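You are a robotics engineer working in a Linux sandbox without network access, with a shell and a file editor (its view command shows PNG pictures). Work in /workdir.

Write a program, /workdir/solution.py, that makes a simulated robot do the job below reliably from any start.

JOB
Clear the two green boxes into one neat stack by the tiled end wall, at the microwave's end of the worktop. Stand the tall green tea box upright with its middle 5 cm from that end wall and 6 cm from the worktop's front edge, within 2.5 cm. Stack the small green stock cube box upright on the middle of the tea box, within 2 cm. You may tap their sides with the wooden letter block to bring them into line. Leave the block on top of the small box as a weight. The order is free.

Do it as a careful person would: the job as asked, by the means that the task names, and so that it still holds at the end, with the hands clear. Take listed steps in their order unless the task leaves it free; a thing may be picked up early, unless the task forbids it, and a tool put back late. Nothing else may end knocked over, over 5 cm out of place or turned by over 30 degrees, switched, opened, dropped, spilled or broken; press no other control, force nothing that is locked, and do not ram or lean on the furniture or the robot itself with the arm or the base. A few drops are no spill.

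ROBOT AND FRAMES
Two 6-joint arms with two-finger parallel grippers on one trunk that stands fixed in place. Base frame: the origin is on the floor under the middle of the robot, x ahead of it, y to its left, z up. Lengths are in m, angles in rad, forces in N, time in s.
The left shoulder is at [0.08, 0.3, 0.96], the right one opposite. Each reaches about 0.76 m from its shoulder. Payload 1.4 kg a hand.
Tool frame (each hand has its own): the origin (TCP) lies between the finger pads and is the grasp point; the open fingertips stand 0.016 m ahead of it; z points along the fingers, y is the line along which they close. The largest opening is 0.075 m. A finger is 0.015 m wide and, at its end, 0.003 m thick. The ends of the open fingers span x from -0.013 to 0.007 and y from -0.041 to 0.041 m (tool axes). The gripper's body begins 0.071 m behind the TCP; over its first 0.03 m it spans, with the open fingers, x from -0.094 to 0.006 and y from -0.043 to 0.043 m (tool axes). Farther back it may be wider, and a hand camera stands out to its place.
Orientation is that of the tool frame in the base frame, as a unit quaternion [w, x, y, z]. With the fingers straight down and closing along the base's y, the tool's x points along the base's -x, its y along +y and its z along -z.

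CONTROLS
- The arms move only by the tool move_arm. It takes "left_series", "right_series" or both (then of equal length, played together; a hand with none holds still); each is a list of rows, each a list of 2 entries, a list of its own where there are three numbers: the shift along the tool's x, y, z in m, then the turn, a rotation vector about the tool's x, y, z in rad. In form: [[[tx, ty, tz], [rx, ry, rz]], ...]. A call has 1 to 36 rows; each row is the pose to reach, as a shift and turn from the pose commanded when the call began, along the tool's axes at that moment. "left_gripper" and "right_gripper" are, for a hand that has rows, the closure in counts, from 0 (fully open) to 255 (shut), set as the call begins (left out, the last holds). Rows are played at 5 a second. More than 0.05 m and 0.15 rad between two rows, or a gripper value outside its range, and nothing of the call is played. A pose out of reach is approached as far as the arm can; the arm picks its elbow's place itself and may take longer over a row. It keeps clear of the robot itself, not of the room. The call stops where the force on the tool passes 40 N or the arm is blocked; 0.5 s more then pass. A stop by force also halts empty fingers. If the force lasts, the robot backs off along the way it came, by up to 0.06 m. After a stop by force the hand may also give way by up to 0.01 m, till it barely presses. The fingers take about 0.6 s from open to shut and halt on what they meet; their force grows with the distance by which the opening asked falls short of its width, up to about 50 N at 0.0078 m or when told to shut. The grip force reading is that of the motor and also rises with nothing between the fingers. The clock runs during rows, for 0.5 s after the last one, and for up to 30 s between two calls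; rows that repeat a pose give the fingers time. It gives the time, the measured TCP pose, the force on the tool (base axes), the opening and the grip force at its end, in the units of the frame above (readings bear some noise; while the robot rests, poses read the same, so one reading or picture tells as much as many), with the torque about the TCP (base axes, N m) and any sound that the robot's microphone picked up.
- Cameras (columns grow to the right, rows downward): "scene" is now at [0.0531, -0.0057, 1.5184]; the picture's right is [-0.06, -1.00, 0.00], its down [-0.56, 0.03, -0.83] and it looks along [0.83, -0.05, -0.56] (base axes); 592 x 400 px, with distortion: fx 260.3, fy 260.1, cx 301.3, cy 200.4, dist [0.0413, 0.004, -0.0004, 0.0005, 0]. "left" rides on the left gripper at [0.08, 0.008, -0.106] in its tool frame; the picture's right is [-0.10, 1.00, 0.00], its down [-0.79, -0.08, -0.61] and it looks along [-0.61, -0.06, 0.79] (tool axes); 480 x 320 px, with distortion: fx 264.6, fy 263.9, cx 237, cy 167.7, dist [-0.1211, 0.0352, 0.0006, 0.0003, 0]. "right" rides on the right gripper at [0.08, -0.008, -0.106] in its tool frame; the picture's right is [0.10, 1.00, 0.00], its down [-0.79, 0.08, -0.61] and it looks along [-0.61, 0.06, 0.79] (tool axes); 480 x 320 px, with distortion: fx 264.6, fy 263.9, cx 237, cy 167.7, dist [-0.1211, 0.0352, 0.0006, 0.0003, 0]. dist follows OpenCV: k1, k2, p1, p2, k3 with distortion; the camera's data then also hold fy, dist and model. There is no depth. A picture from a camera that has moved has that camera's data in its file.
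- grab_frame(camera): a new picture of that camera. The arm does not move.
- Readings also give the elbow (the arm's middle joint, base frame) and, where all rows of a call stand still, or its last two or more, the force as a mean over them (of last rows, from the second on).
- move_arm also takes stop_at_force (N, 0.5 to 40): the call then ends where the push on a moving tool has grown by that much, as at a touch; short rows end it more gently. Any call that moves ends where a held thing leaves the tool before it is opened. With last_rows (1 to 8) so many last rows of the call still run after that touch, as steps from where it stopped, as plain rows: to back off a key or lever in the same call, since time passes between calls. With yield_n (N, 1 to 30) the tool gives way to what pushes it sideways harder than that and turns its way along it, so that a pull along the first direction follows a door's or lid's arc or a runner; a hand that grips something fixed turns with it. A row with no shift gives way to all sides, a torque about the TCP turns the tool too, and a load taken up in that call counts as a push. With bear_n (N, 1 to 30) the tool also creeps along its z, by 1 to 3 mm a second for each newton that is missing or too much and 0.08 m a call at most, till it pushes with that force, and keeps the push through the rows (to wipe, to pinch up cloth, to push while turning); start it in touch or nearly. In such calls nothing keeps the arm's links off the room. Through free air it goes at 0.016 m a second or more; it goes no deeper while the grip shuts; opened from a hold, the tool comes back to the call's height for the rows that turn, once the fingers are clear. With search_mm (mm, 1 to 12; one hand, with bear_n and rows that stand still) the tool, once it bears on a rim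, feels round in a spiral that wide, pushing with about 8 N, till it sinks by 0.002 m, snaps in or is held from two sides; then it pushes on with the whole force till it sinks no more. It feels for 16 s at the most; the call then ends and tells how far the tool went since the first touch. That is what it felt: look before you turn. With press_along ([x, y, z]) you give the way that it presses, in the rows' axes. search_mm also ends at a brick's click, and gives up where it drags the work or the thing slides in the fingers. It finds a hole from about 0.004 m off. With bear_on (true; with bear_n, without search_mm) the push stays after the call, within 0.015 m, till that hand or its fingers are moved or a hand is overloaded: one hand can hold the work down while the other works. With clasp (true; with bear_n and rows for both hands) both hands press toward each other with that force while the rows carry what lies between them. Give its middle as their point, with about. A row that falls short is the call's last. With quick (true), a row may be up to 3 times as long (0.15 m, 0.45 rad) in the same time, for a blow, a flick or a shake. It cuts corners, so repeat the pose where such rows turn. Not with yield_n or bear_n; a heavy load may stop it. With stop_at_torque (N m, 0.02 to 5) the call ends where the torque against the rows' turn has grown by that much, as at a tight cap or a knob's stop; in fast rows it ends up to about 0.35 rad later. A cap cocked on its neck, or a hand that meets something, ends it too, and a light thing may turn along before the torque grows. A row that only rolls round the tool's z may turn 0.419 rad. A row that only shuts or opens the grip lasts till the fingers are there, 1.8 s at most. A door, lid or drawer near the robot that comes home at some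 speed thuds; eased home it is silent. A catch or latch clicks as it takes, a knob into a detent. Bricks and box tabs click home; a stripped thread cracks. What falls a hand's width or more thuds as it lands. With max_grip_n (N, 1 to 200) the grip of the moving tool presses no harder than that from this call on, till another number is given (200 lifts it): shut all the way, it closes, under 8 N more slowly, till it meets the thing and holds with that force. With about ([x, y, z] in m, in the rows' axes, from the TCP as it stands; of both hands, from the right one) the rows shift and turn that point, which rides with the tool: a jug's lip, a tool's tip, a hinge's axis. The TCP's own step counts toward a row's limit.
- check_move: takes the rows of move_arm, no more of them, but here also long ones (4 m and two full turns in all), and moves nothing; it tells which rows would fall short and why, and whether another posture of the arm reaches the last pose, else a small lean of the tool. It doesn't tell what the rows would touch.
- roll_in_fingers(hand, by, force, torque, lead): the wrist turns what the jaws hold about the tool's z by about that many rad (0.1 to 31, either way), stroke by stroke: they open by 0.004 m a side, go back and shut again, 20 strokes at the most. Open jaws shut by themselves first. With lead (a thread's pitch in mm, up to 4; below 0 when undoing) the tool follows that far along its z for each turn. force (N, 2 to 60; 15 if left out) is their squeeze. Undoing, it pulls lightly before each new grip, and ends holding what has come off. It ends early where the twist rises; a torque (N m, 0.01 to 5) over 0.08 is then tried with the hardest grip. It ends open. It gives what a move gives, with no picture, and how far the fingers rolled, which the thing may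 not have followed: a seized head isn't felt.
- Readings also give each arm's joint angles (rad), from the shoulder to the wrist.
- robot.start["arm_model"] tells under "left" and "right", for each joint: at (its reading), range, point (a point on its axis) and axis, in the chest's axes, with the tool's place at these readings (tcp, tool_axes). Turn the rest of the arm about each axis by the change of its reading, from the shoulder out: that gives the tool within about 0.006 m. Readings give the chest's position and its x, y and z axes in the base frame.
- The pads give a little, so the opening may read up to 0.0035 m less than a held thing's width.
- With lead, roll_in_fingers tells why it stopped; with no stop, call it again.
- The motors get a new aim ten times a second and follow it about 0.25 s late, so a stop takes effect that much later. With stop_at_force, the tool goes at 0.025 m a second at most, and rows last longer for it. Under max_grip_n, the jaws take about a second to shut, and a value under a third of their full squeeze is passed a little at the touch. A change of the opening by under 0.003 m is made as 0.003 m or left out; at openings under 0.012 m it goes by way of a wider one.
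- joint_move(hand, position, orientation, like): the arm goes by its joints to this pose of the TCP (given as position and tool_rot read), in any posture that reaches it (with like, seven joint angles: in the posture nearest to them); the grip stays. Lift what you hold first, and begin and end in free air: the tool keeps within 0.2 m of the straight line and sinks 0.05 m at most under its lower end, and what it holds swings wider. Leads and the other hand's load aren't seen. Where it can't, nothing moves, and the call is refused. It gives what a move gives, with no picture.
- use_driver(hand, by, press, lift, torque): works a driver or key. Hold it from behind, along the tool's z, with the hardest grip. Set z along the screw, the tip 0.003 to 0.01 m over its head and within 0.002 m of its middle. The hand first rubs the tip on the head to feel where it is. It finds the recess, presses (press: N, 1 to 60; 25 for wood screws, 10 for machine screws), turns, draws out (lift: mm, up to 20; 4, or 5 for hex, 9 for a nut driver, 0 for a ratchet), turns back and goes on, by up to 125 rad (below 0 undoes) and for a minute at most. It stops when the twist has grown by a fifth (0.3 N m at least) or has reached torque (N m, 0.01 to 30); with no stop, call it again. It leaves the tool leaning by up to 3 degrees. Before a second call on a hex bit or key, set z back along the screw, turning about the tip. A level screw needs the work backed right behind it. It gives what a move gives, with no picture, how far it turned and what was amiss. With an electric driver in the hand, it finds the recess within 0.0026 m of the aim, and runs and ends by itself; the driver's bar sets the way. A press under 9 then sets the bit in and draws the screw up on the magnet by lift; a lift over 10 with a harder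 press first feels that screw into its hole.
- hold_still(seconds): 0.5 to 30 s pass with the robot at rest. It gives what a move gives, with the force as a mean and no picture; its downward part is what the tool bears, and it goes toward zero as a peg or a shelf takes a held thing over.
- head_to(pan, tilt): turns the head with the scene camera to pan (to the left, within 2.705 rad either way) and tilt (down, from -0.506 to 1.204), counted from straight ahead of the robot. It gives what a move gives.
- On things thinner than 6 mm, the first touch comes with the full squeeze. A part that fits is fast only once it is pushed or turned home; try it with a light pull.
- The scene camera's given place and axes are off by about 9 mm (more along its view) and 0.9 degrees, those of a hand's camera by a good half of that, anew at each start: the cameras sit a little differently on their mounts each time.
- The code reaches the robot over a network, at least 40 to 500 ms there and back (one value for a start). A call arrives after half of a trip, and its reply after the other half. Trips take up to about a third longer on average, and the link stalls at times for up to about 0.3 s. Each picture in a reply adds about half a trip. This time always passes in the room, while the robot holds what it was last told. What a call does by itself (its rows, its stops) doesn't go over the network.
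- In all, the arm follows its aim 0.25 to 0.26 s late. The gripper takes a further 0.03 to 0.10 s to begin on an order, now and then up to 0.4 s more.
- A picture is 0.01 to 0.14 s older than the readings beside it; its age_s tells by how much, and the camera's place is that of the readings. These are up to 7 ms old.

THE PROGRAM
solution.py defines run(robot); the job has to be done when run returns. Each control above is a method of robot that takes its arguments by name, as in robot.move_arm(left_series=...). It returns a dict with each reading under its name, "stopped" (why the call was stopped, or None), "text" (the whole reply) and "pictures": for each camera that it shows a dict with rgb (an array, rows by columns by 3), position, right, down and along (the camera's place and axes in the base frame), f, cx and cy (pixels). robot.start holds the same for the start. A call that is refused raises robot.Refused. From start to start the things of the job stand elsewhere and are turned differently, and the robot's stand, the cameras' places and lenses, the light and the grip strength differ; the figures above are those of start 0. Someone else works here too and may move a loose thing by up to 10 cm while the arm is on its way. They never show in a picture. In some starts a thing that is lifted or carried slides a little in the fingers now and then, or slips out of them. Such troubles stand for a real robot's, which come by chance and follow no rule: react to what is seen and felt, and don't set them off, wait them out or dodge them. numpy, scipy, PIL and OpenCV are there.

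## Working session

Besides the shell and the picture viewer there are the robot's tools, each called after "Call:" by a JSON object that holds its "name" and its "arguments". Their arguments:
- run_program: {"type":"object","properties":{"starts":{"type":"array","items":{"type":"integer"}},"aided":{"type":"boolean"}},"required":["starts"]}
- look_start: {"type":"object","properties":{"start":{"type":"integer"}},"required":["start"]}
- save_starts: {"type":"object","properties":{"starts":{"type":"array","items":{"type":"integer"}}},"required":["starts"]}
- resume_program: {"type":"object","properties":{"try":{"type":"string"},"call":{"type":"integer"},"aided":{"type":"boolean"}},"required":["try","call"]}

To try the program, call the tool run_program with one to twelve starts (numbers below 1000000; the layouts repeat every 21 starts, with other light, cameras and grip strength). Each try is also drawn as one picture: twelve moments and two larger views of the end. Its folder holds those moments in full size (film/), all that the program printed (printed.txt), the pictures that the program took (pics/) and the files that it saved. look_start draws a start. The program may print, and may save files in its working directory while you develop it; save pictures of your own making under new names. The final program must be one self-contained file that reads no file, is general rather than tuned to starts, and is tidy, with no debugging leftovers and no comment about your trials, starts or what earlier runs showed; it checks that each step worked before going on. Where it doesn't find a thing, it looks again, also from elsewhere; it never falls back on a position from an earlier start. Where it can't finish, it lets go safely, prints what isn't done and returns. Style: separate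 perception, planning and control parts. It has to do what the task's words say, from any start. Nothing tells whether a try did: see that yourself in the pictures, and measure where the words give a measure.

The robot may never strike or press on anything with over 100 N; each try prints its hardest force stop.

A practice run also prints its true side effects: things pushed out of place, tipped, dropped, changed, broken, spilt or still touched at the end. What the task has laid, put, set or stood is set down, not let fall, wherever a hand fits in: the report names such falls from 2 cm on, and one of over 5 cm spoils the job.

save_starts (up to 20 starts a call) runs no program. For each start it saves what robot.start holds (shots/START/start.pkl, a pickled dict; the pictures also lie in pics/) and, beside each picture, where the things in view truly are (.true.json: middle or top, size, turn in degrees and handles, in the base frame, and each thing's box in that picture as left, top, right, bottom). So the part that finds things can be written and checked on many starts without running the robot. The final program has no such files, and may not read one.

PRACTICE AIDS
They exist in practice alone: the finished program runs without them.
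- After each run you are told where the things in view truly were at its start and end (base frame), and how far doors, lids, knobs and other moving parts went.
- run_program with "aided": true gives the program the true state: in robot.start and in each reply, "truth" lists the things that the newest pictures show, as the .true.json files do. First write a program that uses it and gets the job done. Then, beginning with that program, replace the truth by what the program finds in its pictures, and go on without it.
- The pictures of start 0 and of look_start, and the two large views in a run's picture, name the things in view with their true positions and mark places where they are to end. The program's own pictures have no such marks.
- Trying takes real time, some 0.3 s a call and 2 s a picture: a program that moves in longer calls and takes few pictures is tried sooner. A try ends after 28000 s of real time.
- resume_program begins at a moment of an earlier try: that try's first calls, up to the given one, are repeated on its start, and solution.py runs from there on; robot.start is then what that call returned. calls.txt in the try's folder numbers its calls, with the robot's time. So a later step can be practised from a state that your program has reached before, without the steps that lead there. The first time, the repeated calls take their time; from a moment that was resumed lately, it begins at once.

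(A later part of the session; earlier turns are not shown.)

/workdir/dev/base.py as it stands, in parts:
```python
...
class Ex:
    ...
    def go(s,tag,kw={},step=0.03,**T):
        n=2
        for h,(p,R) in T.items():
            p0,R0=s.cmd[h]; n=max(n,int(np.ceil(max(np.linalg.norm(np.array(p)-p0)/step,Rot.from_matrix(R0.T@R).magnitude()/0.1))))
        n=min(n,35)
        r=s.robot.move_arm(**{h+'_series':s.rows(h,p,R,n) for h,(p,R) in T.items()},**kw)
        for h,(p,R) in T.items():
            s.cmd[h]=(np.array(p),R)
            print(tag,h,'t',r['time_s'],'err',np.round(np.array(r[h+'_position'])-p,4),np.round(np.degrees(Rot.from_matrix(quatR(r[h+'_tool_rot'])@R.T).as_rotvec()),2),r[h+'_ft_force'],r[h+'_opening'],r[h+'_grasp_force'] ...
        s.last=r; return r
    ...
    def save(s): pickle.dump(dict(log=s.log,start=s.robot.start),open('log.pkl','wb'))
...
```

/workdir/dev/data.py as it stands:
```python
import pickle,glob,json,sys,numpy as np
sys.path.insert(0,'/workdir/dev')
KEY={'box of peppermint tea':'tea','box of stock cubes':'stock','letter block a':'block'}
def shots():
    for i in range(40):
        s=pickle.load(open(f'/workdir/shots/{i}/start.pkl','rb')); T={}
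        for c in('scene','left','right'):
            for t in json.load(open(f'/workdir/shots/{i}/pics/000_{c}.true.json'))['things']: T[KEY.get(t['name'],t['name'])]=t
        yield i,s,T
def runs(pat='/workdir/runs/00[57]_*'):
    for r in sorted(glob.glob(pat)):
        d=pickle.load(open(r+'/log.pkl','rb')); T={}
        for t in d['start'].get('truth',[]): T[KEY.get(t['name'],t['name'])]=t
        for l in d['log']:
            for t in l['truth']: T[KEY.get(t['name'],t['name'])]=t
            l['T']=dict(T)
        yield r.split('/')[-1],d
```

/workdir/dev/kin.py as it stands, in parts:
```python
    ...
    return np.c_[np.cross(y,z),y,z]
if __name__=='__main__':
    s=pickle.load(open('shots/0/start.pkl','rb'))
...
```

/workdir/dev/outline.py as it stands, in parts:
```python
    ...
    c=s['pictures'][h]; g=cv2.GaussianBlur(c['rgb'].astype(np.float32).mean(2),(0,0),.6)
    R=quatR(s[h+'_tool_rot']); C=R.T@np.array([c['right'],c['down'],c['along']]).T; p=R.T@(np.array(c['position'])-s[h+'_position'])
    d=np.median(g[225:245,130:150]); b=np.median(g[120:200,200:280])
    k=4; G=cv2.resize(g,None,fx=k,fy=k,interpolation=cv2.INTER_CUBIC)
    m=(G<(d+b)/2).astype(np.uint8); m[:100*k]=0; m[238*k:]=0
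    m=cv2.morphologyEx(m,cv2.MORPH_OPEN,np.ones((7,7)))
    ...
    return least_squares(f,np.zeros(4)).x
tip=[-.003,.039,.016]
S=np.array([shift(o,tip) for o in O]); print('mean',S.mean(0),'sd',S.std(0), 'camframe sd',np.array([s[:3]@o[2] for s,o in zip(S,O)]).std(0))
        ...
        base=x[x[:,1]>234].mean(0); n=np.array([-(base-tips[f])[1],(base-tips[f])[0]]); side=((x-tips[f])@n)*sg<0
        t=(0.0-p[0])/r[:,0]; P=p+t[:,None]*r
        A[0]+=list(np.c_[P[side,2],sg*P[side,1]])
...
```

```bash
cd /workdir; sed -i 's/tip=\[-.003,.039,.016\]/tip=[.006,.039,.016]/; s/t=(0.0-p\[0\])/t=(0.006-p[0])/; s/m\[:100\*k\]=0/m[:118*k]=0/; s/<7000/<9000/' dev/outline.py; python dev/outline.py
```

```text
46 [[-0.0957 -0.7866 -0.61  ]
 [ 0.9954 -0.075  -0.0595]
 [ 0.0011 -0.6129  0.7901]] [ 0.0807  0.0068 -0.1058] [ 0.0807 -0.008  -0.1049]
mean [-0.0018  0.0029 -0.0035 -0.073 ] sd [0.0054 0.0033 0.0085 0.0898] camframe sd [0.0035 0.0044 0.009 ]
left [-0.0015  0.0042 -0.0084 -0.1527]
right [-0.0019  0.0017  0.0006 -0.0061]
outer edge on plane x=0: z, y
0.018 [0.0642 0.0689 0.0767]
0.014 [0.0403 0.0406 0.0548]
0.01 [0.041  0.0417 0.0577]
0.006 [0.0416 0.0422 0.0492]
0.002 [0.042  0.0425 0.043 ]
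-0.002 [0.0427 0.0431 0.0435]
-0.006 [0.0434 0.0439 0.0443]
-0.01 [0.0441 0.0448 0.0629]
-0.014 [0.0454 0.0464 0.0652]
-0.018 [0.0471 0.0482 0.0599]
-0.022 [0.0483 0.0493 0.0504]
-0.026 [0.0502 0.0511 0.0519]
-0.03 [0.0518 0.0528 0.0539]
-0.034 [0.0536 0.0546 0.0619]
-0.038 [0.0545 0.056  0.0594]
-0.042 [0.0562 0.0576 0.0591]
-0.046 [0.0572 0.0591 0.0637]
-0.05 [0.0547 0.06   0.0657]
-0.054 [0.0408 0.0586 0.0602]
-0.058 [0.0416 0.0501 0.0578]
inner edge on plane y=.0375: rows below tip, (z,x) per finger
3 [0.0173 0.0035] [0.0157 0.0041] [0.0142 0.0052] [0.0152 0.0045]
6 [0.0173 0.0016] [0.0157 0.0021] [0.0116 0.0045] [0.0145 0.0029]
10 [ 0.0174 -0.001 ] [ 0.0157 -0.0005] [0.0083 0.0037] [0.0148 0.0003]
15 [ 0.0175 -0.0043] [ 0.0154 -0.0037] [0.0044 0.0026] [ 0.0419 -0.0187]
20 [ 0.0164 -0.0069] [ 0.0136 -0.0059] [0.0018 0.0013] [ 0.0241 -0.0135]
30 [ 0.0121 -0.0108] [ 0.0092 -0.0096] [ 0.002  -0.0052] [ 0.0131 -0.0129]
40 [ 0.008  -0.0148] [ 0.0049 -0.0134] [ 0.0045 -0.0143] [ 0.0054 -0.0138]
55 [ 0.0018 -0.02  ] [-0.0018 -0.0186] [-0.0018 -0.0201] [-0.0195 -0.0024]
70 [-0.0052 -0.0245] [-0.0086 -0.0231] [ 0.0039 -0.037 ] [-0.0295 -0.0029]
85 [-0.012  -0.0287] [-0.0153 -0.0276] [-0.0081 -0.0404] [-0.0399 -0.0014]
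```

```bash
mkdir -p /workdir/src; cd /workdir; cat > src/a_geometry.py <<'E'
"""Stacks the tea box, the stock cube box and the letter block in the corner of the worktop."""

import itertools
from collections import namedtuple

import cv2
import numpy as np

# =====================================================================================
# What is known beforehand, and small geometry helpers
# =====================================================================================

TOP = 0.91                  # height of the worktop
SLAB = 0.04                 # its thickness
SIZES = {
    "tea": np.array([0.075, 0.065, 0.13]),
    "stock": np.array([0.07, 0.04, 0.06]),
    "block": np.array([0.04, 0.04, 0.04]),
}
HANDS = ("left", "right")
X, Y, Z = np.eye(3)
DEG = np.pi / 180


def turn(rotation_vector):
    return cv2.Rodrigues(np.asarray(rotation_vector, float))[0]


def turn_vector(rotation):
    return cv2.Rodrigues(np.ascontiguousarray(rotation[:3, :3]))[0].ravel()


def frame(rotation=None, position=(0, 0, 0)):
    """A pose as a 4 x 4 matrix."""
    pose = np.eye(4)
    if rotation is not None:
        pose[:3, :3] = rotation
    pose[:3, 3] = position
    return pose


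def twist(six):
    """The pose made of a shift and a rotation vector."""
    return frame(turn(six[3:]), six[:3])


def inverse(pose):
    return frame(pose[:3, :3].T, -pose[:3, :3].T @ pose[:3, 3])


def apply(pose, points):
    return points @ pose[:3, :3].T + pose[:3, 3]


def shifted(pose, shift):
    return frame(pose[:3, :3], pose[:3, 3] + shift)


def turned(pose, rotation_vector):
    """The pose turned about its own origin, by a rotation vector in the outer frame."""
    return frame(turn(rotation_vector) @ pose[:3, :3], pose[:3, 3])


def from_quaternion(quaternion):
    w, vector = quaternion[0], np.array(quaternion[1:], float)
    length = np.linalg.norm(vector)
    return turn(vector * 2 * np.arctan2(length, w) / max(length, 1e-12))


def corners(size):
    return np.array(list(itertools.product((-0.5, 0.5), repeat=3))) * size


E
cat > src/b_vision.py <<'E'
# =====================================================================================
# Perception: pictures, models of what they show, and matching the two
# =====================================================================================

Segment = namedtuple("Segment", "start end outward cue")
Samples = namedtuple("Samples", "points pixels normals cues segments")


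class Picture:
    """One camera picture, its lens and the colour cues drawn from it."""

    def __init__(self, data):
        axes = np.array([data["right"], data["down"], data["along"]], float).T
        self.given_pose = frame(turn(turn_vector(axes)), data["position"])
        self.focal = np.array([data["f"], data.get("fy", data["f"])])
        self.centre = np.array([data["cx"], data["cy"]])
        self.distortion = data.get("dist", np.zeros(5))
        self.height, self.width = data["rgb"].shape[:2]
        smooth = cv2.GaussianBlur(data["rgb"].astype(np.float32), (0, 0), 0.8)
        red, green, blue = cv2.split(np.log(smooth + 15))
        self.layers = {
            "green": green - red - 2 * np.maximum(blue - green - 0.1, 0),
            "pale": np.minimum(blue - red, -0.1),
            "red": red - green,
            "blue": blue - green,
            "light": (red + green + blue) / 3,
        }
        self.slopes = {
            name: np.dstack([cv2.Sobel(layer, cv2.CV_32F, 1, 0), cv2.Sobel(layer, cv2.CV_32F, 0, 1)]) / 8
            for name, layer in self.layers.items()
        }

    def project(self, points):
        """Pixels of points given in the camera's frame."""
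        x, y = (points[:, :2] / np.maximum(points[:, 2:], 1e-3)).T
        k1, k2, p1, p2, k3 = self.distortion
        r2 = np.minimum(x * x + y * y, 3.0)
        gain = 1 + r2 * (k1 + r2 * (k2 + r2 * k3))
        bent = np.column_stack([x * gain + 2 * p1 * x * y + p2 * (r2 + 2 * x * x),
                                y * gain + 2 * p2 * x * y + p1 * (r2 + 2 * y * y)])
        return bent * self.focal + self.centre

    def holds(self, pixels, border=3):
        return ((pixels >= border) & (pixels < (self.width - border, self.height - border))).all(axis=-1)


def edge_strength(cue, fall):
    """How much a place looks like an edge of this kind; fall(layer) is the drop of a layer outward."""
    if cue == "green":
        return np.maximum(fall("green") / 0.06, 0.8 * fall("pale") / 0.06)
    if cue == "label":
        return fall("pale") / 0.05
    if cue == "wood":
        return -fall("pale") / 0.05
    if cue == "dark":
        return -fall("light") / 0.08
    return np.sqrt((fall("light") / 0.03) ** 2 + (fall("red") / 0.04) ** 2 + (fall("blue") / 0.015) ** 2)


class Cuboid:
    """A box: its outline and where its faces carry their telling colour."""

    def __init__(self, name):
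        self.name = name
        self.size = SIZES[name]
        self.slack = 0.0012 if name == "block" else 0.0004
        self.colour = "red" if name == "block" else "green"

    def facing(self, eye):
        return [(axis, side) for axis in range(3) for side in (-1, 1) if side * eye[axis] > self.size[axis] / 2]

    def segments(self, eye):
        seen, axes, found = self.facing(eye), np.eye(3), []
        for axis, side in seen:
            for other, way in itertools.product(range(3), (-1, 1)):
                crease = (other, way) in seen
                if other == axis or (crease and (other < axis or self.name != "block")):
                    continue
                middle = (side * axes[axis] + way * axes[other]) * self.size / 2
                half = axes[3 - axis - other] * self.size * 0.42
                if self.name == "block":
                    cue = "any"
                else:
                    cue = "label" if (axis, other, way) == (1, 2, -1) else "green"
                found.append(Segment(middle - half, middle + half, way * axes[other], cue))
        return found


def sample_outline(picture, segments, pose, spacing):
    """Points along a model's segments as the camera would see them at this pose."""
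    share = np.linspace(0, 1, 48)[:, None]
    parts = []
    for index, segment in enumerate(segments):
        points = segment.start + share * (segment.end - segment.start)
        seen = apply(pose, points)
        pixels = picture.project(seen)
        inside = np.flatnonzero(picture.holds(pixels) & (seen[:, 2] > 0.03))
        if len(inside) < 2:
            continue
        along = np.gradient(pixels, axis=0)[inside]
        run = np.cumsum(np.linalg.norm(along, axis=1))
        count = int(np.clip(run[-1] / spacing, 1, 24))
        pick = np.searchsorted(run, (np.arange(count) + 0.5) / count * run[-1])
        along, pick = along[pick], inside[pick]
        normals = along[:, ::-1] * (1, -1) / (np.linalg.norm(along, axis=1, keepdims=True) + 1e-9)
        out = picture.project(seen[pick] + 0.001 * pose[:3, :3] @ segment.outward) - pixels[pick]
        normals *= np.where((normals * out).sum(axis=1, keepdims=True) < 0, -1, 1)
        parts.append((points[pick], pixels[pick], normals, np.full(count, segment.cue, "U5"), np.full(count, index)))
    return Samples(*map(np.concatenate, zip(*parts))) if parts else None


E
cat > /tmp/z.py <<'E'
import sys; sys.path.insert(0,'/workdir/dev')
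from data import *
exec(open('/workdir/src/a_geometry.py').read()+open('/workdir/src/b_vision.py').read())
from PIL import Image
R=dict(runs())
rows=[]
for r,i in(('007_start7',2),('007_start2',3),('005_start0',4),('007_start3',6)):
    c=R[r]['log'][i]['pic']; P=Picture(c); L=P.layers
    f=lambda a,lo,hi:np.dstack([np.clip((a-lo)/(hi-lo)*255,0,255).astype(np.uint8)]*3)
    anyv=sum(edge_strength('any',lambda n:P.slopes[n][...,k])**2 for k in(0,1))**.5
    rows.append(np.hstack([c['rgb'],f(L['green'],-.4,.8),f(L['blue'],-.7,.1),f(anyv,0,4)])[::-1])
Image.fromarray(np.vstack(rows)).save('/tmp/s.png')
E
python /tmp/z.py
```

```text
(no output)
```

View /tmp/s.png

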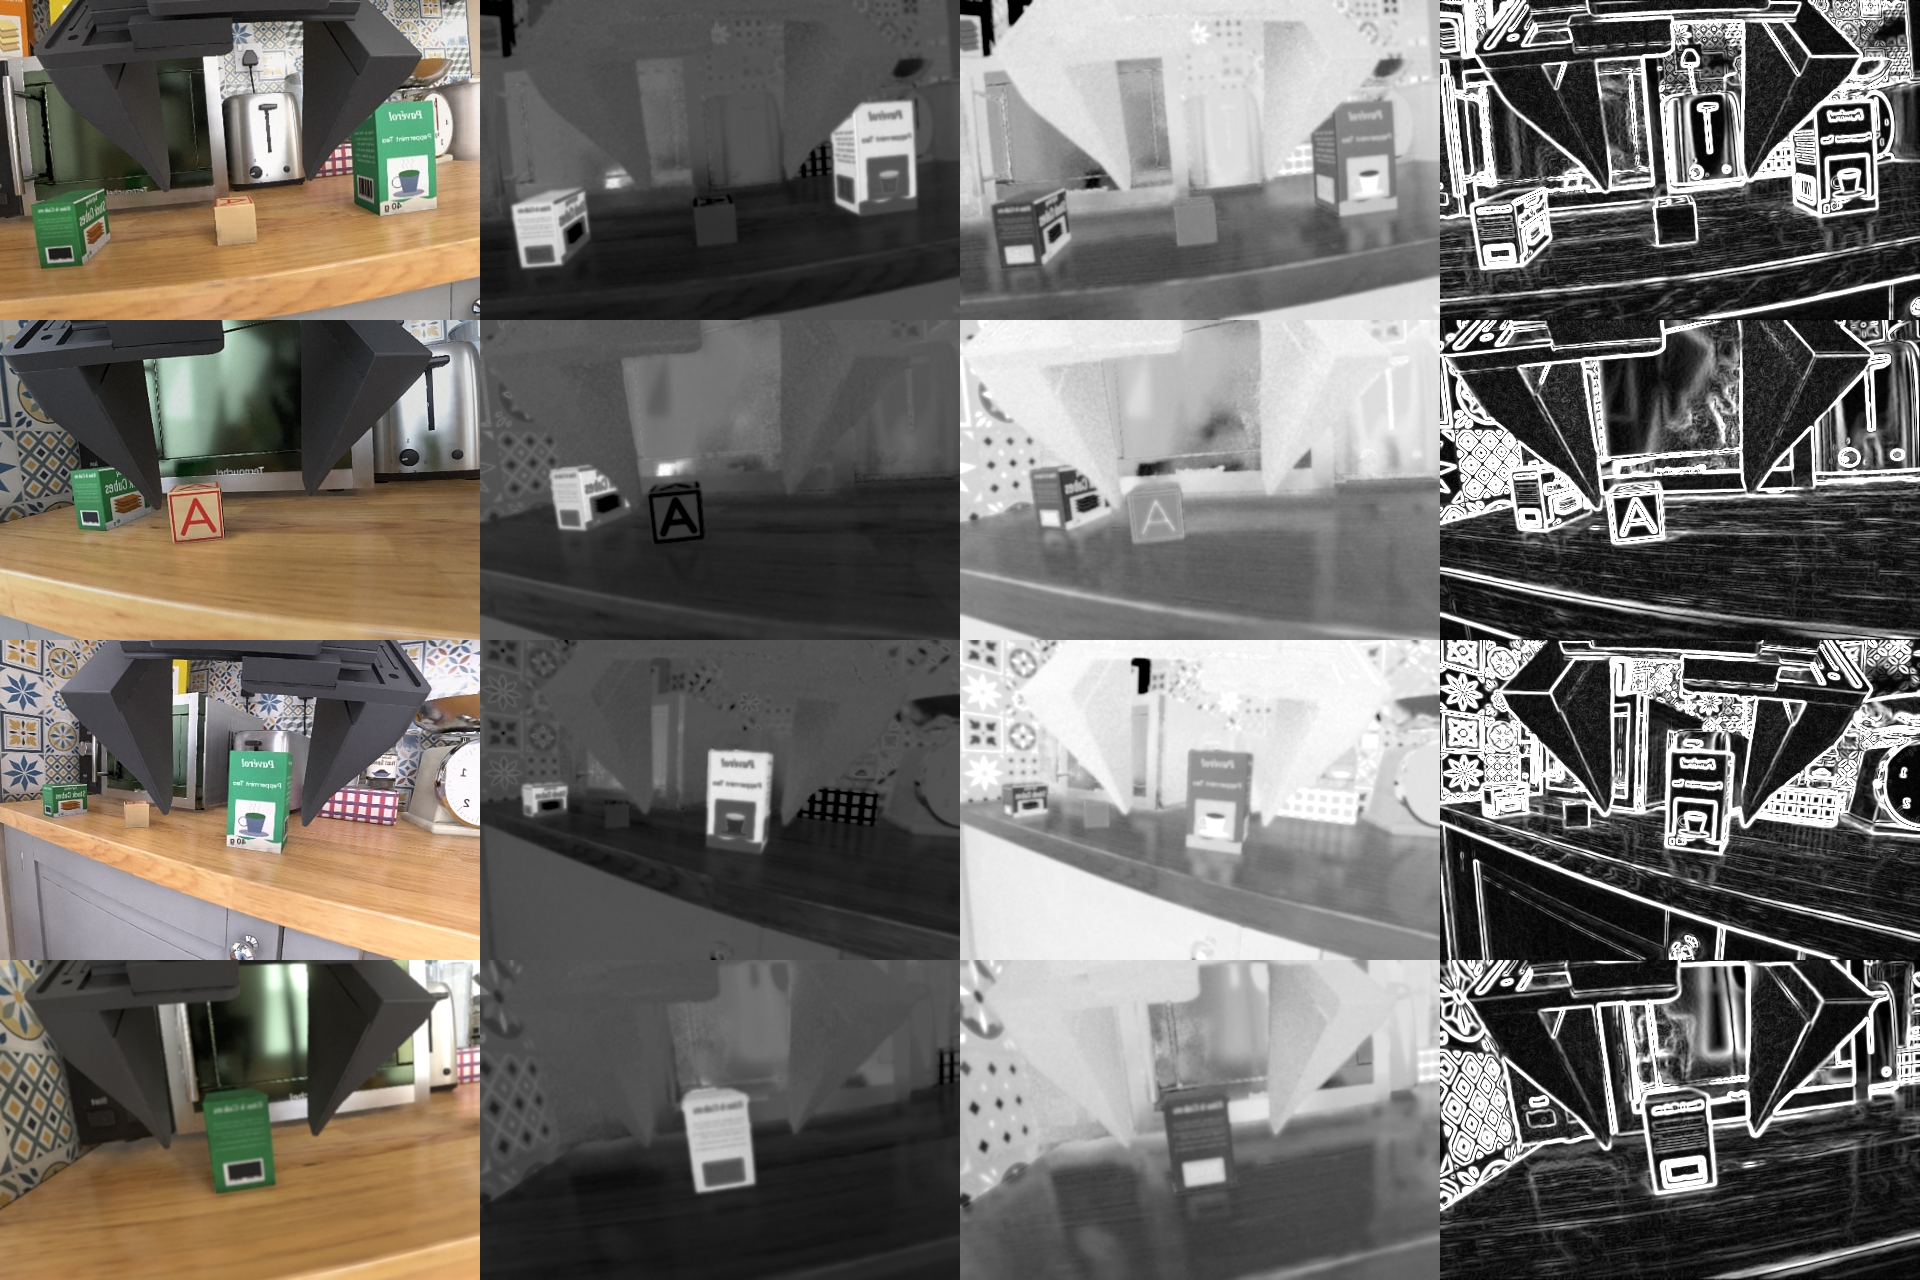

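```bash
cd /workdir; cat > src/b_vision.py <<'E'
# =====================================================================================
# Perception: pictures, models of what they show, and matching the two
# =====================================================================================

Segment = namedtuple("Segment", "start end outward cue")
Samples = namedtuple("Samples", "points pixels normals cues segments")
Match = namedtuple("Match", "score index shift")

# An edge cue lists the colour layers that may drop outward across it, and a drop that counts.
EDGE_CUES = {
    "green": (("green", 0.06),),
    "label": (("pale", 0.05),),
    "wood": (("warm", 0.04),),
    "dark": (("dark", 0.07),),
    "beige": (("blue", 0.012), ("warm", 0.04)),
}


class Picture:
    """One camera picture, its lens and the colour layers drawn from it."""

    def __init__(self, data):
        axes = np.array([data["right"], data["down"], data["along"]], float).T
        self.given_pose = frame(turn(turn_vector(axes)), data["position"])
        self.focal = np.array([data["f"], data.get("fy", data["f"])])
        self.centre = np.array([data["cx"], data["cy"]])
        self.distortion = data.get("dist", np.zeros(5))
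        self.height, self.width = data["rgb"].shape[:2]
        smooth = cv2.GaussianBlur(data["rgb"].astype(np.float32), (0, 0), 0.8)
        red, green, blue = cv2.split(np.log(smooth + 15))
        self.layers = {
            "green": np.maximum(green - red - 2 * np.maximum(blue - green - 0.1, 0), -0.2),
            "pale": np.minimum(blue - red, -0.05),
            "warm": np.clip(red - blue, 0, 0.45),
            "blue": np.minimum(blue - green, -0.05),
            "red": red - green,
            "dark": -(red + green + blue) / 3,
        }
        self.slopes = {
            name: np.dstack([cv2.Sobel(layer, cv2.CV_32F, 1, 0), cv2.Sobel(layer, cv2.CV_32F, 0, 1)]) / 8
            for name, layer in self.layers.items()
        }
        self.hues = {
            "green": np.clip((self.layers["green"] - 0.27) / 0.12, -1, 1),
            "warm": np.clip((red - blue - 0.12) / 0.1, -1, 1),
        }

    def project(self, points):
        """Pixels of points given in the camera's frame."""
        x, y = (points[:, :2] / np.maximum(points[:, 2:], 1e-3)).T
        k1, k2, p1, p2, k3 = self.distortion
        r2 = np.minimum(x * x + y * y, 3.0)
        gain = 1 + r2 * (k1 + r2 * (k2 + r2 * k3))
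        bent = np.column_stack([x * gain + 2 * p1 * x * y + p2 * (r2 + 2 * x * x),
                                y * gain + 2 * p2 * x * y + p1 * (r2 + 2 * y * y)])
        return bent * self.focal + self.centre

    def holds(self, pixels, border=3):
        return ((pixels >= border) & (pixels < (self.width - border, self.height - border))).all(axis=-1)

    def cover(self, bodies, margin):
        """A mask of the convex bodies, each given by its corners in the camera's frame."""
        mask = np.zeros((self.height, self.width), np.uint8)
        for body in bodies:
            a, b = np.triu_indices(len(body), 1)
            points = (body[a] + np.linspace(0, 1, 5)[:, None, None] * (body[b] - body[a])).reshape(-1, 3)
            points = points[points[:, 2] > 0.02]
            if len(points) > 2:
                pixels = np.clip(self.project(points), -2000, 2000).round().astype(np.int32)
                cv2.fillConvexPoly(mask, cv2.convexHull(pixels), 1)
        return cv2.dilate(mask, np.ones((2 * margin + 1, 2 * margin + 1), np.uint8))


def read_at(image, pixels):
    """An image's values at an array of pixels, of any shape."""
    spots = pixels.reshape(1, -1, 2).astype(np.float32)
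    values = cv2.remap(image, spots, None, cv2.INTER_LINEAR, borderMode=cv2.BORDER_REPLICATE)
    return values.reshape(pixels.shape[:-1] + image.shape[2:])


class Lines:
    """A model that is nothing but fixed line segments."""

    hue = None

    def __init__(self, segments, slack):
        self.fixed, self.slack = segments, slack

    def segments(self, eye):
        return self.fixed


class Cuboid:
    """A box or block: its outline, and the hue to expect on and around it."""

    def __init__(self, name):
        self.size = SIZES[name]
        self.printed = name != "block"
        self.slack = 0.0004 if self.printed else 0.0007
        self.hue = "green" if self.printed else "warm"

    def facing(self, eye):
        return [(axis, side) for axis in range(3) for side in (-1, 1) if side * eye[axis] > self.size[axis] / 2]

    def segments(self, eye):
        seen, axes, found = self.facing(eye), np.eye(3), []
        for (axis, side), other, way in itertools.product(seen, range(3), (-1, 1)):
            if other != axis and (other, way) not in seen:
                middle = (side * axes[axis] + way * axes[other]) * self.size / 2
                half = axes[3 - axis - other] * self.size * 0.42
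                white_band = (axis, other, way) == (1, 2, -1)
                cue = "beige" if not self.printed else "label" if white_band else "green"
                found.append(Segment(middle - half, middle + half, way * axes[other], cue))
        return found

    def spots(self, eye):
        """Points on the faces in view, with the hue expected there: +1 has it, -1 lacks it."""
        points, signs = [], []
        for axis, side in self.facing(eye):
            normal = side * np.eye(3)[axis]
            sight = eye - normal * self.size / 2
            slant = normal @ sight / np.linalg.norm(sight)
            if slant < 0.2:
                continue
            layout = FACE_PRINTS[axis if self.printed else 2]
            for across, up, sign in layout[::1 if slant > 0.45 else 2]:
                points.append(np.insert([across, up], axis, side / 2) * self.size)
                signs.append(sign)
        return np.array(points).reshape(-1, 3), np.array(signs)


# Spots on a box's narrow side, wide side and lid: across, up (shares of the face), green or not.
FACE_PRINTS = (
    [(a, u, 1) for u in (0.05, 0.2) for a in (-0.35, 0, 0.35)] + [(a, -0.28, -1) for a in (-0.2, 0, 0.2)],
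    [(a, u, 1) for u in (0.4, -0.15) for a in (-0.42, 0.42)]
    + [(a, u, -1) for u in (-0.44, -0.3) for a in (-0.24, 0.24)] + [(0, -0.44, -1)],
    [(a, u, 1) for u in (-0.28, 0.28) for a in (-0.28, 0.28)] + [(0, 0, 1)],
)


def sample_outline(picture, model, pose, spacing):
    """Points along a model's outline as the camera would see them with the model at this pose."""
    share = np.linspace(0, 1, 64)[:, None]
    parts = []
    for index, segment in enumerate(model.segments(inverse(pose)[:3, 3])):
        points = segment.start + share * (segment.end - segment.start)
        seen = apply(pose, points)
        pixels = picture.project(seen)
        inside = np.flatnonzero(picture.holds(pixels) & (seen[:, 2] > 0.03))
        if len(inside) < 2:
            continue
        along = np.gradient(pixels, axis=0)[inside]
        run = np.cumsum(np.linalg.norm(along, axis=1))
        count = int(np.clip(run[-1] / spacing + 0.5, 1, 24))
        pick = np.searchsorted(run, (np.arange(count) + 0.5) / count * run[-1])
        along, pick = along[pick], inside[pick]
        normals = along[:, ::-1] * (1, -1) / (np.linalg.norm(along, axis=1, keepdims=True) + 1e-9)
        out = picture.project(seen[pick] + 0.001 * pose[:3, :3] @ segment.outward) - pixels[pick]
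        normals *= np.where((normals * out).sum(axis=1, keepdims=True) < 0, -1, 1)
        parts.append((points[pick], pixels[pick], normals, np.full(count, segment.cue, "U5"), np.full(count, index)))
    return Samples(*map(np.concatenate, zip(*parts))) if parts else None


class Matcher:
    """Finds a model in one picture, leaving out the pixels that something else hides."""

    PAD = 64
    HIDDEN_SCORE = 0.3

    def __init__(self, picture, model, hidden):
        self.picture, self.model, self.hidden = picture, model, hidden
        self.maps = {}

    def padded(self, image, hidden_value):
        image = np.where(self.hidden, np.float32(hidden_value), image)
        return np.pad(image, self.PAD, constant_values=hidden_value)

    def edge_map(self, cue, direction):
        if (cue, direction) not in self.maps:
            normal = np.array([np.cos(direction * np.pi / 8), np.sin(direction * np.pi / 8)], np.float32)
            strength = np.max([-(self.picture.slopes[layer] @ normal) / drop for layer, drop in EDGE_CUES[cue]], axis=0)
            strength = cv2.GaussianBlur(np.maximum(strength, 0), (0, 0), 0.7)
            self.maps[cue, direction] = self.padded(strength ** 2 / (strength ** 2 + 0.4), self.HIDDEN_SCORE)
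        return self.maps[cue, direction]

    def hue_map(self):
        if "hue" not in self.maps:
            self.maps["hue"] = self.padded(self.picture.hues[self.model.hue], 0)
        return self.maps["hue"]

    def spacing(self, pose):
        if self.model.hue is None:
            return 7
        return max(2.5, self.model.size.sum() / 18 * self.picture.focal[0] / max(pose[2, 3], 0.05))

    def scores(self, pose, reach):
        """How well the model fits, for each shift in the picture of up to reach pixels."""
        def around(image, pixel):
            column, row = np.round(pixel).astype(int) + self.PAD
            return image[row - reach:row + reach + 1, column - reach:column + reach + 1]

        samples = sample_outline(self.picture, self.model, pose, self.spacing(pose))
        if samples is None:
            return None
        directions = np.round(np.arctan2(*samples.normals.T[::-1]) / (np.pi / 8)).astype(int) % 16
        total = sum(around(self.edge_map(cue, direction), pixel)
                    for cue, direction, pixel in zip(samples.cues, directions, samples.pixels))
        total = (total + 2 * self.HIDDEN_SCORE) / (len(directions) + 2)
        if self.model.hue is not None:
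            points, signs = self.model.spots(inverse(pose)[:3, 3])
            pixels = self.picture.project(apply(pose, points))
            inside = self.picture.holds(pixels)
            agreement = sum(sign * around(self.hue_map(), pixel) for sign, pixel in zip(signs[inside], pixels[inside]))
            total = total + 0.4 * (agreement / max(len(signs), 1) - 0.7)
        return total

    def search(self, poses, reach):
        """The best of these poses and its best shift in the picture."""
        reach = int(min(reach, self.PAD))
        steps = np.arange(-reach, reach + 1) / reach
        penalty = 0.04 * (steps[:, None] ** 2 + steps ** 2)
        best = Match(-1, 0, np.zeros(2))
        for index, pose in enumerate(poses):
            scores = self.scores(pose, reach)
            if scores is not None:
                row, column = np.unravel_index(np.argmax(scores - penalty), scores.shape)
                score = scores[row, column] - penalty[row, column]
                if score > best.score:
                    best = Match(score, index, np.array([column, row]) - reach)
        return best

    def edges(self, pose, shift=0, reach=2.5):
        """The picture's edges next to the model's outline: the samples moved onto them, their noise,
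        and the share of the unhidden outline that has such an edge."""
        samples = sample_outline(self.picture, self.model, pose, 0.6 * self.spacing(pose))
        if samples is None:
            return None, None, 0
        offsets = np.arange(-reach - 0.5, reach + 0.6, 0.25)
        lanes = (samples.pixels + shift)[:, None] + offsets[:, None] * samples.normals[:, None]
        strength = np.zeros(lanes.shape[:2])
        for cue in set(samples.cues):
            for layer, drop in EDGE_CUES[cue]:
                fall = -(read_at(self.picture.slopes[layer], lanes) * samples.normals[:, None]).sum(axis=2) / drop
                strength = np.maximum(strength, fall * (samples.cues == cue)[:, None])
        strength = cv2.GaussianBlur(strength, (7, 1), 1.5)
        peak, rows = strength.argmax(axis=1), np.arange(len(lanes))
        free = self.picture.holds(lanes[rows, peak]) & (read_at(self.hidden, samples.pixels + shift) == 0)
        good = free & (strength[rows, peak] > 0.6) & (peak > 0) & (peak < len(offsets) - 1)
        if good.sum() < 5:
            return None, None, 0
        found = Samples(*(part[good] for part in samples._replace(pixels=lanes[rows, peak])))
        blur = np.hypot(0.4, self.model.slack * self.picture.focal[0] / apply(pose, found.points)[:, 2])
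        sharing = np.bincount(found.segments)[found.segments]
        return found, blur * np.sqrt(np.maximum(sharing / 2, 1)), good.sum() / free.sum()


class Estimate:
    """A Gaussian belief over named groups of numbers."""

    def __init__(self):
        self.mean, self.covariance, self.slots = np.zeros(0), np.zeros((0, 0)), {}

    def reset(self, name, spread, value=0.0):
        """Starts a group anew, independent of all else."""
        if name not in self.slots:
            self.slots[name] = np.arange(len(self.mean), len(self.mean) + len(spread))
            self.mean = np.pad(self.mean, (0, len(spread)))
            self.covariance = np.pad(self.covariance, (0, len(spread)))
        slot = self.slots[name]
        self.mean[slot] = value
        self.covariance[slot, :] = self.covariance[:, slot] = 0
        self.loosen(name, spread)

    def loosen(self, name, spread):
        self.covariance[self.slots[name], self.slots[name]] += np.square(spread)

    def get(self, name, state=None):
        return (self.mean if state is None else state)[self.slots[name]]

    def slopes(self, names, function, state):
        """A function's value and its derivatives by the numbers of the named groups."""
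        value = function(state)
        slopes = np.zeros((len(value), len(state)))
        for index in np.concatenate([self.slots[name] for name in names]):
            nudged = state.copy()
            nudged[index] += 1e-5
            slopes[:, index] = (function(nudged) - value) / 1e-5
        return value, slopes

    def spread(self, names, function):
        slopes = self.slopes(names, function, self.mean)[1]
        return np.sqrt(np.diag(slopes @ self.covariance @ slopes.T))

    def solve(self, names, errors, noise, state, outlier):
        """One Gauss-Newton step from state toward zero errors: the new state, its covariance,
        and how surprising it is."""
        value, slopes = self.slopes(names, errors, state)
        noise = noise * np.sqrt(1 + (value / outlier) ** 2)
        coupling = slopes @ self.covariance
        weights = np.linalg.inv(coupling @ slopes.T + np.diag(noise ** 2))
        pull = weights @ (slopes @ (state - self.mean) - value)
        surprise = pull @ coupling @ slopes.T @ pull
        return self.mean + coupling.T @ pull, self.covariance - coupling.T @ weights @ coupling, surprise


Fit = namedtuple("Fit", "state covariance surprise support")


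def fit_outline(estimate, names, pose_of, matcher, pose, shift):
    """Refines a match. pose_of(state) is the model's pose in the camera; it depends on the named groups."""
    state, picture = estimate.mean, matcher.picture
    for reach, outliers in ((3.5, (1e3, 1e3, 2.0)), (2.5, (1.5, 1.0)), (2.0, (1.0,))):
        found, noise, support = matcher.edges(pose, shift, reach)
        if found is None:
            return None

        def errors(trial):
            pixels = picture.project(apply(pose_of(trial), found.points))
            return ((pixels - found.pixels) * found.normals).sum(axis=1)

        for outlier in outliers:
            state, covariance, surprise = estimate.solve(names, errors, noise, state, outlier)
        pose, shift = pose_of(state), 0
    return Fit(state, covariance, surprise, support)


# One finger, in the tool's axes, with y counted outward from its pad.
FINGER_OUTER_EDGE = np.array([[0.007, 0.003, 0.015], [0.007, 0.0072, -0.012], [0.007, 0.0225, -0.05]])
FINGER_INNER_EDGE = np.array([[0.005, 0, 0.016], [-0.004, 0, 0.016], [-0.027, 0, -0.0137]])
FINGER_BODY = np.array([[0.007, 0, 0.016], [0.007, 0.003, 0.016], [-0.005, 0, 0.016], [-0.005, 0.003, 0.016],
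                        [0.007, 0.026, -0.058], [0.007, 0, -0.058], [-0.06, 0, -0.058], [-0.085, 0.026, -0.07]])
HAND_BASE = corners(np.array([0.1, 0.1, 0.04])) + (-0.042, 0, -0.078)


def on_finger(points, side, opening):
    return (points + Y * opening / 2) * (1, side, 1)


def finger_lines(opening):
    segments = []
    for side in (-1, 1):
        for edge, outward in ((FINGER_OUTER_EDGE, side * Y), (FINGER_INNER_EDGE, -side * Y)):
            points = on_finger(edge, side, opening)
            segments += [Segment(a, b, outward, "dark") for a, b in zip(points, points[1:])]
        tip = on_finger(np.array([[0.007, 0.0008, 0.016], [0.007, 0.0022, 0.016]]), side, opening)
        segments.append(Segment(tip[0], tip[1], X + Z, "dark"))
    return Lines(segments, 0.0003)


def hand_bodies(opening):
    return [on_finger(FINGER_BODY, side, opening) for side in (-1, 1)] + [HAND_BASE]


# In a frame at the corner where the worktop's front edge meets the end wall.
FRONT_EDGE = Lines([Segment(np.array([0, a, -SLAB]), np.array([0, a + 0.24, -SLAB]), -Z, "wood")
                    for a in (0.01, 0.25, 0.49)], 0.0007)
WALL_FOOT = Lines([Segment(0.01 * X, 0.19 * X, -Y, "wood")], 0.0007)


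E
cat > dev/lib.py <<'E'
import sys,glob; sys.path.insert(0,'/workdir/dev')
from data import *
from PIL import Image
for _f in sorted(glob.glob('/workdir/src/[a-y]_*.py')): exec(compile(open(_f).read(),_f,'exec'))
np.set_printoptions(linewidth=200,precision=2,suppress=True)
def draw(im,pic,model,pose,col,k=1,shift=0):
    s=sample_outline(pic,model,pose,2)
    if s is None: return
    for p in s.pixels+shift: cv2.circle(im,tuple(np.round(((p+.5)*k-.5)*16).astype(int)),10,col,-1,cv2.LINE_AA,4)
def sheet(ims,n,out='/tmp/s.png'):
    ims=list(ims)
    while len(ims)%n: ims.append(ims[0]*0)
    Image.fromarray(np.vstack([np.hstack(ims[i:i+n]) for i in range(0,len(ims),n)])).save(out)
def tpose(t): return frame(turn(Z*t['yaw']*DEG),t['centre'])
def corner_of(T): return np.array([round(T['door']['centre'][0]-.228,2),round(T['door']['centre'][1]-.274,2),TOP])
E
cat > dev/t_mount.py <<'E'
from lib import *
import time
def fit_mount(data,tool,opening):
    pic=Picture(data); given=inverse(tool)@pic.given_pose
    e=Estimate(); e.reset('m',[.003,.003,.007,.009,.009,.009])
    pose_of=lambda s:inverse(given@twist(e.get('m',s)))
    m=Matcher(pic,finger_lines(opening),np.zeros((pic.height,pic.width),np.uint8))
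    poses=[shifted(pose_of(e.mean),Z*d) for d in np.arange(-.018,.019,.003)]
    b=m.search(poses,22); f=fit_outline(e,['m'],pose_of,m,poses[b.index],b.shift)
    return pic,m,b,f,given@twist(f.state),pose_of(f.state)
if __name__=='__main__':
    ims=[];S=[];res={};t0=time.time()
    for i,s,T in shots():
        for h in HANDS:
            pic,m,b,f,mount,pose=fit_mount(s['pictures'][h],frame(from_quaternion(s[h+'_tool_rot']),s[h+'_position']),s[h+'_opening'])
            S.append(list(f.state*[1e3,1e3,1e3,57.3,57.3,57.3])+[b.score,f.support,f.surprise])
            fo,n,_=m.edges(pose); r=((pic.project(apply(pose,fo.points))-fo.pixels)*fo.normals).sum(1)
            for k in set(fo.segments): res.setdefault((h,int(k)),[]).append([r[fo.segments==k][0],r[fo.segments==k][-1]])
            im=s['pictures'][h]['rgb'].copy(); draw(im,pic,m.model,pose,(255,0,0))
            c=pic.cover([apply(pose,x) for x in hand_bodies(.075)],2); im[(c>0)&(cv2.erode(c,np.ones((3,3)))==0)]=(0,255,0)
            ims.append(im[100:])
    S=np.array(S); print(time.time()-t0); print(S[0::2].mean(0),S[1::2].mean(0),S.std(0),S.min(0),S.max(0),sep='\n')
    for k in range(10): print(k,np.median(res['left',k],0),np.median(res['right',k],0))
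    sheet([ims[i] for i in np.argsort(S[:,6])[:8]]+ims[:4],4)
E
cd dev; python t_mount.py
```

```text
3.789381265640259
[ 1.5  -0.03 -1.37  0.55  0.09  0.03  0.72  0.87  4.21]
[ 0.53  1.45 -0.89  0.54  0.12  0.07  0.76  0.99  4.47]
[2.66 2.86 5.8  0.23 0.21 0.24 0.1  0.09 2.64]
[ -5.29  -9.25 -16.58  -0.37  -0.52  -0.55   0.53   0.63   0.81]
[ 7.56  8.83 16.16  1.06  0.58  0.71  0.9   1.   14.35]
0 [ 0.25 -0.25] [ 0.25 -0.25]
1 [-0.5 -0.5] [-0.25  0.25]
2 [0.   0.25] [0. 0.]
3 [0.25 0.  ] [0.   0.25]
4 [0.25 0.25] [0.25 0.25]
5 [0.5 0. ] [ 0.25 -0.25]
6 [0.   0.25] [-0.5  -0.75]
7 [0. 0.] [0.   0.25]
8 [0.  0.5] [0. 0.]
9 [0.25 0.25] [0.25 0.25]
```

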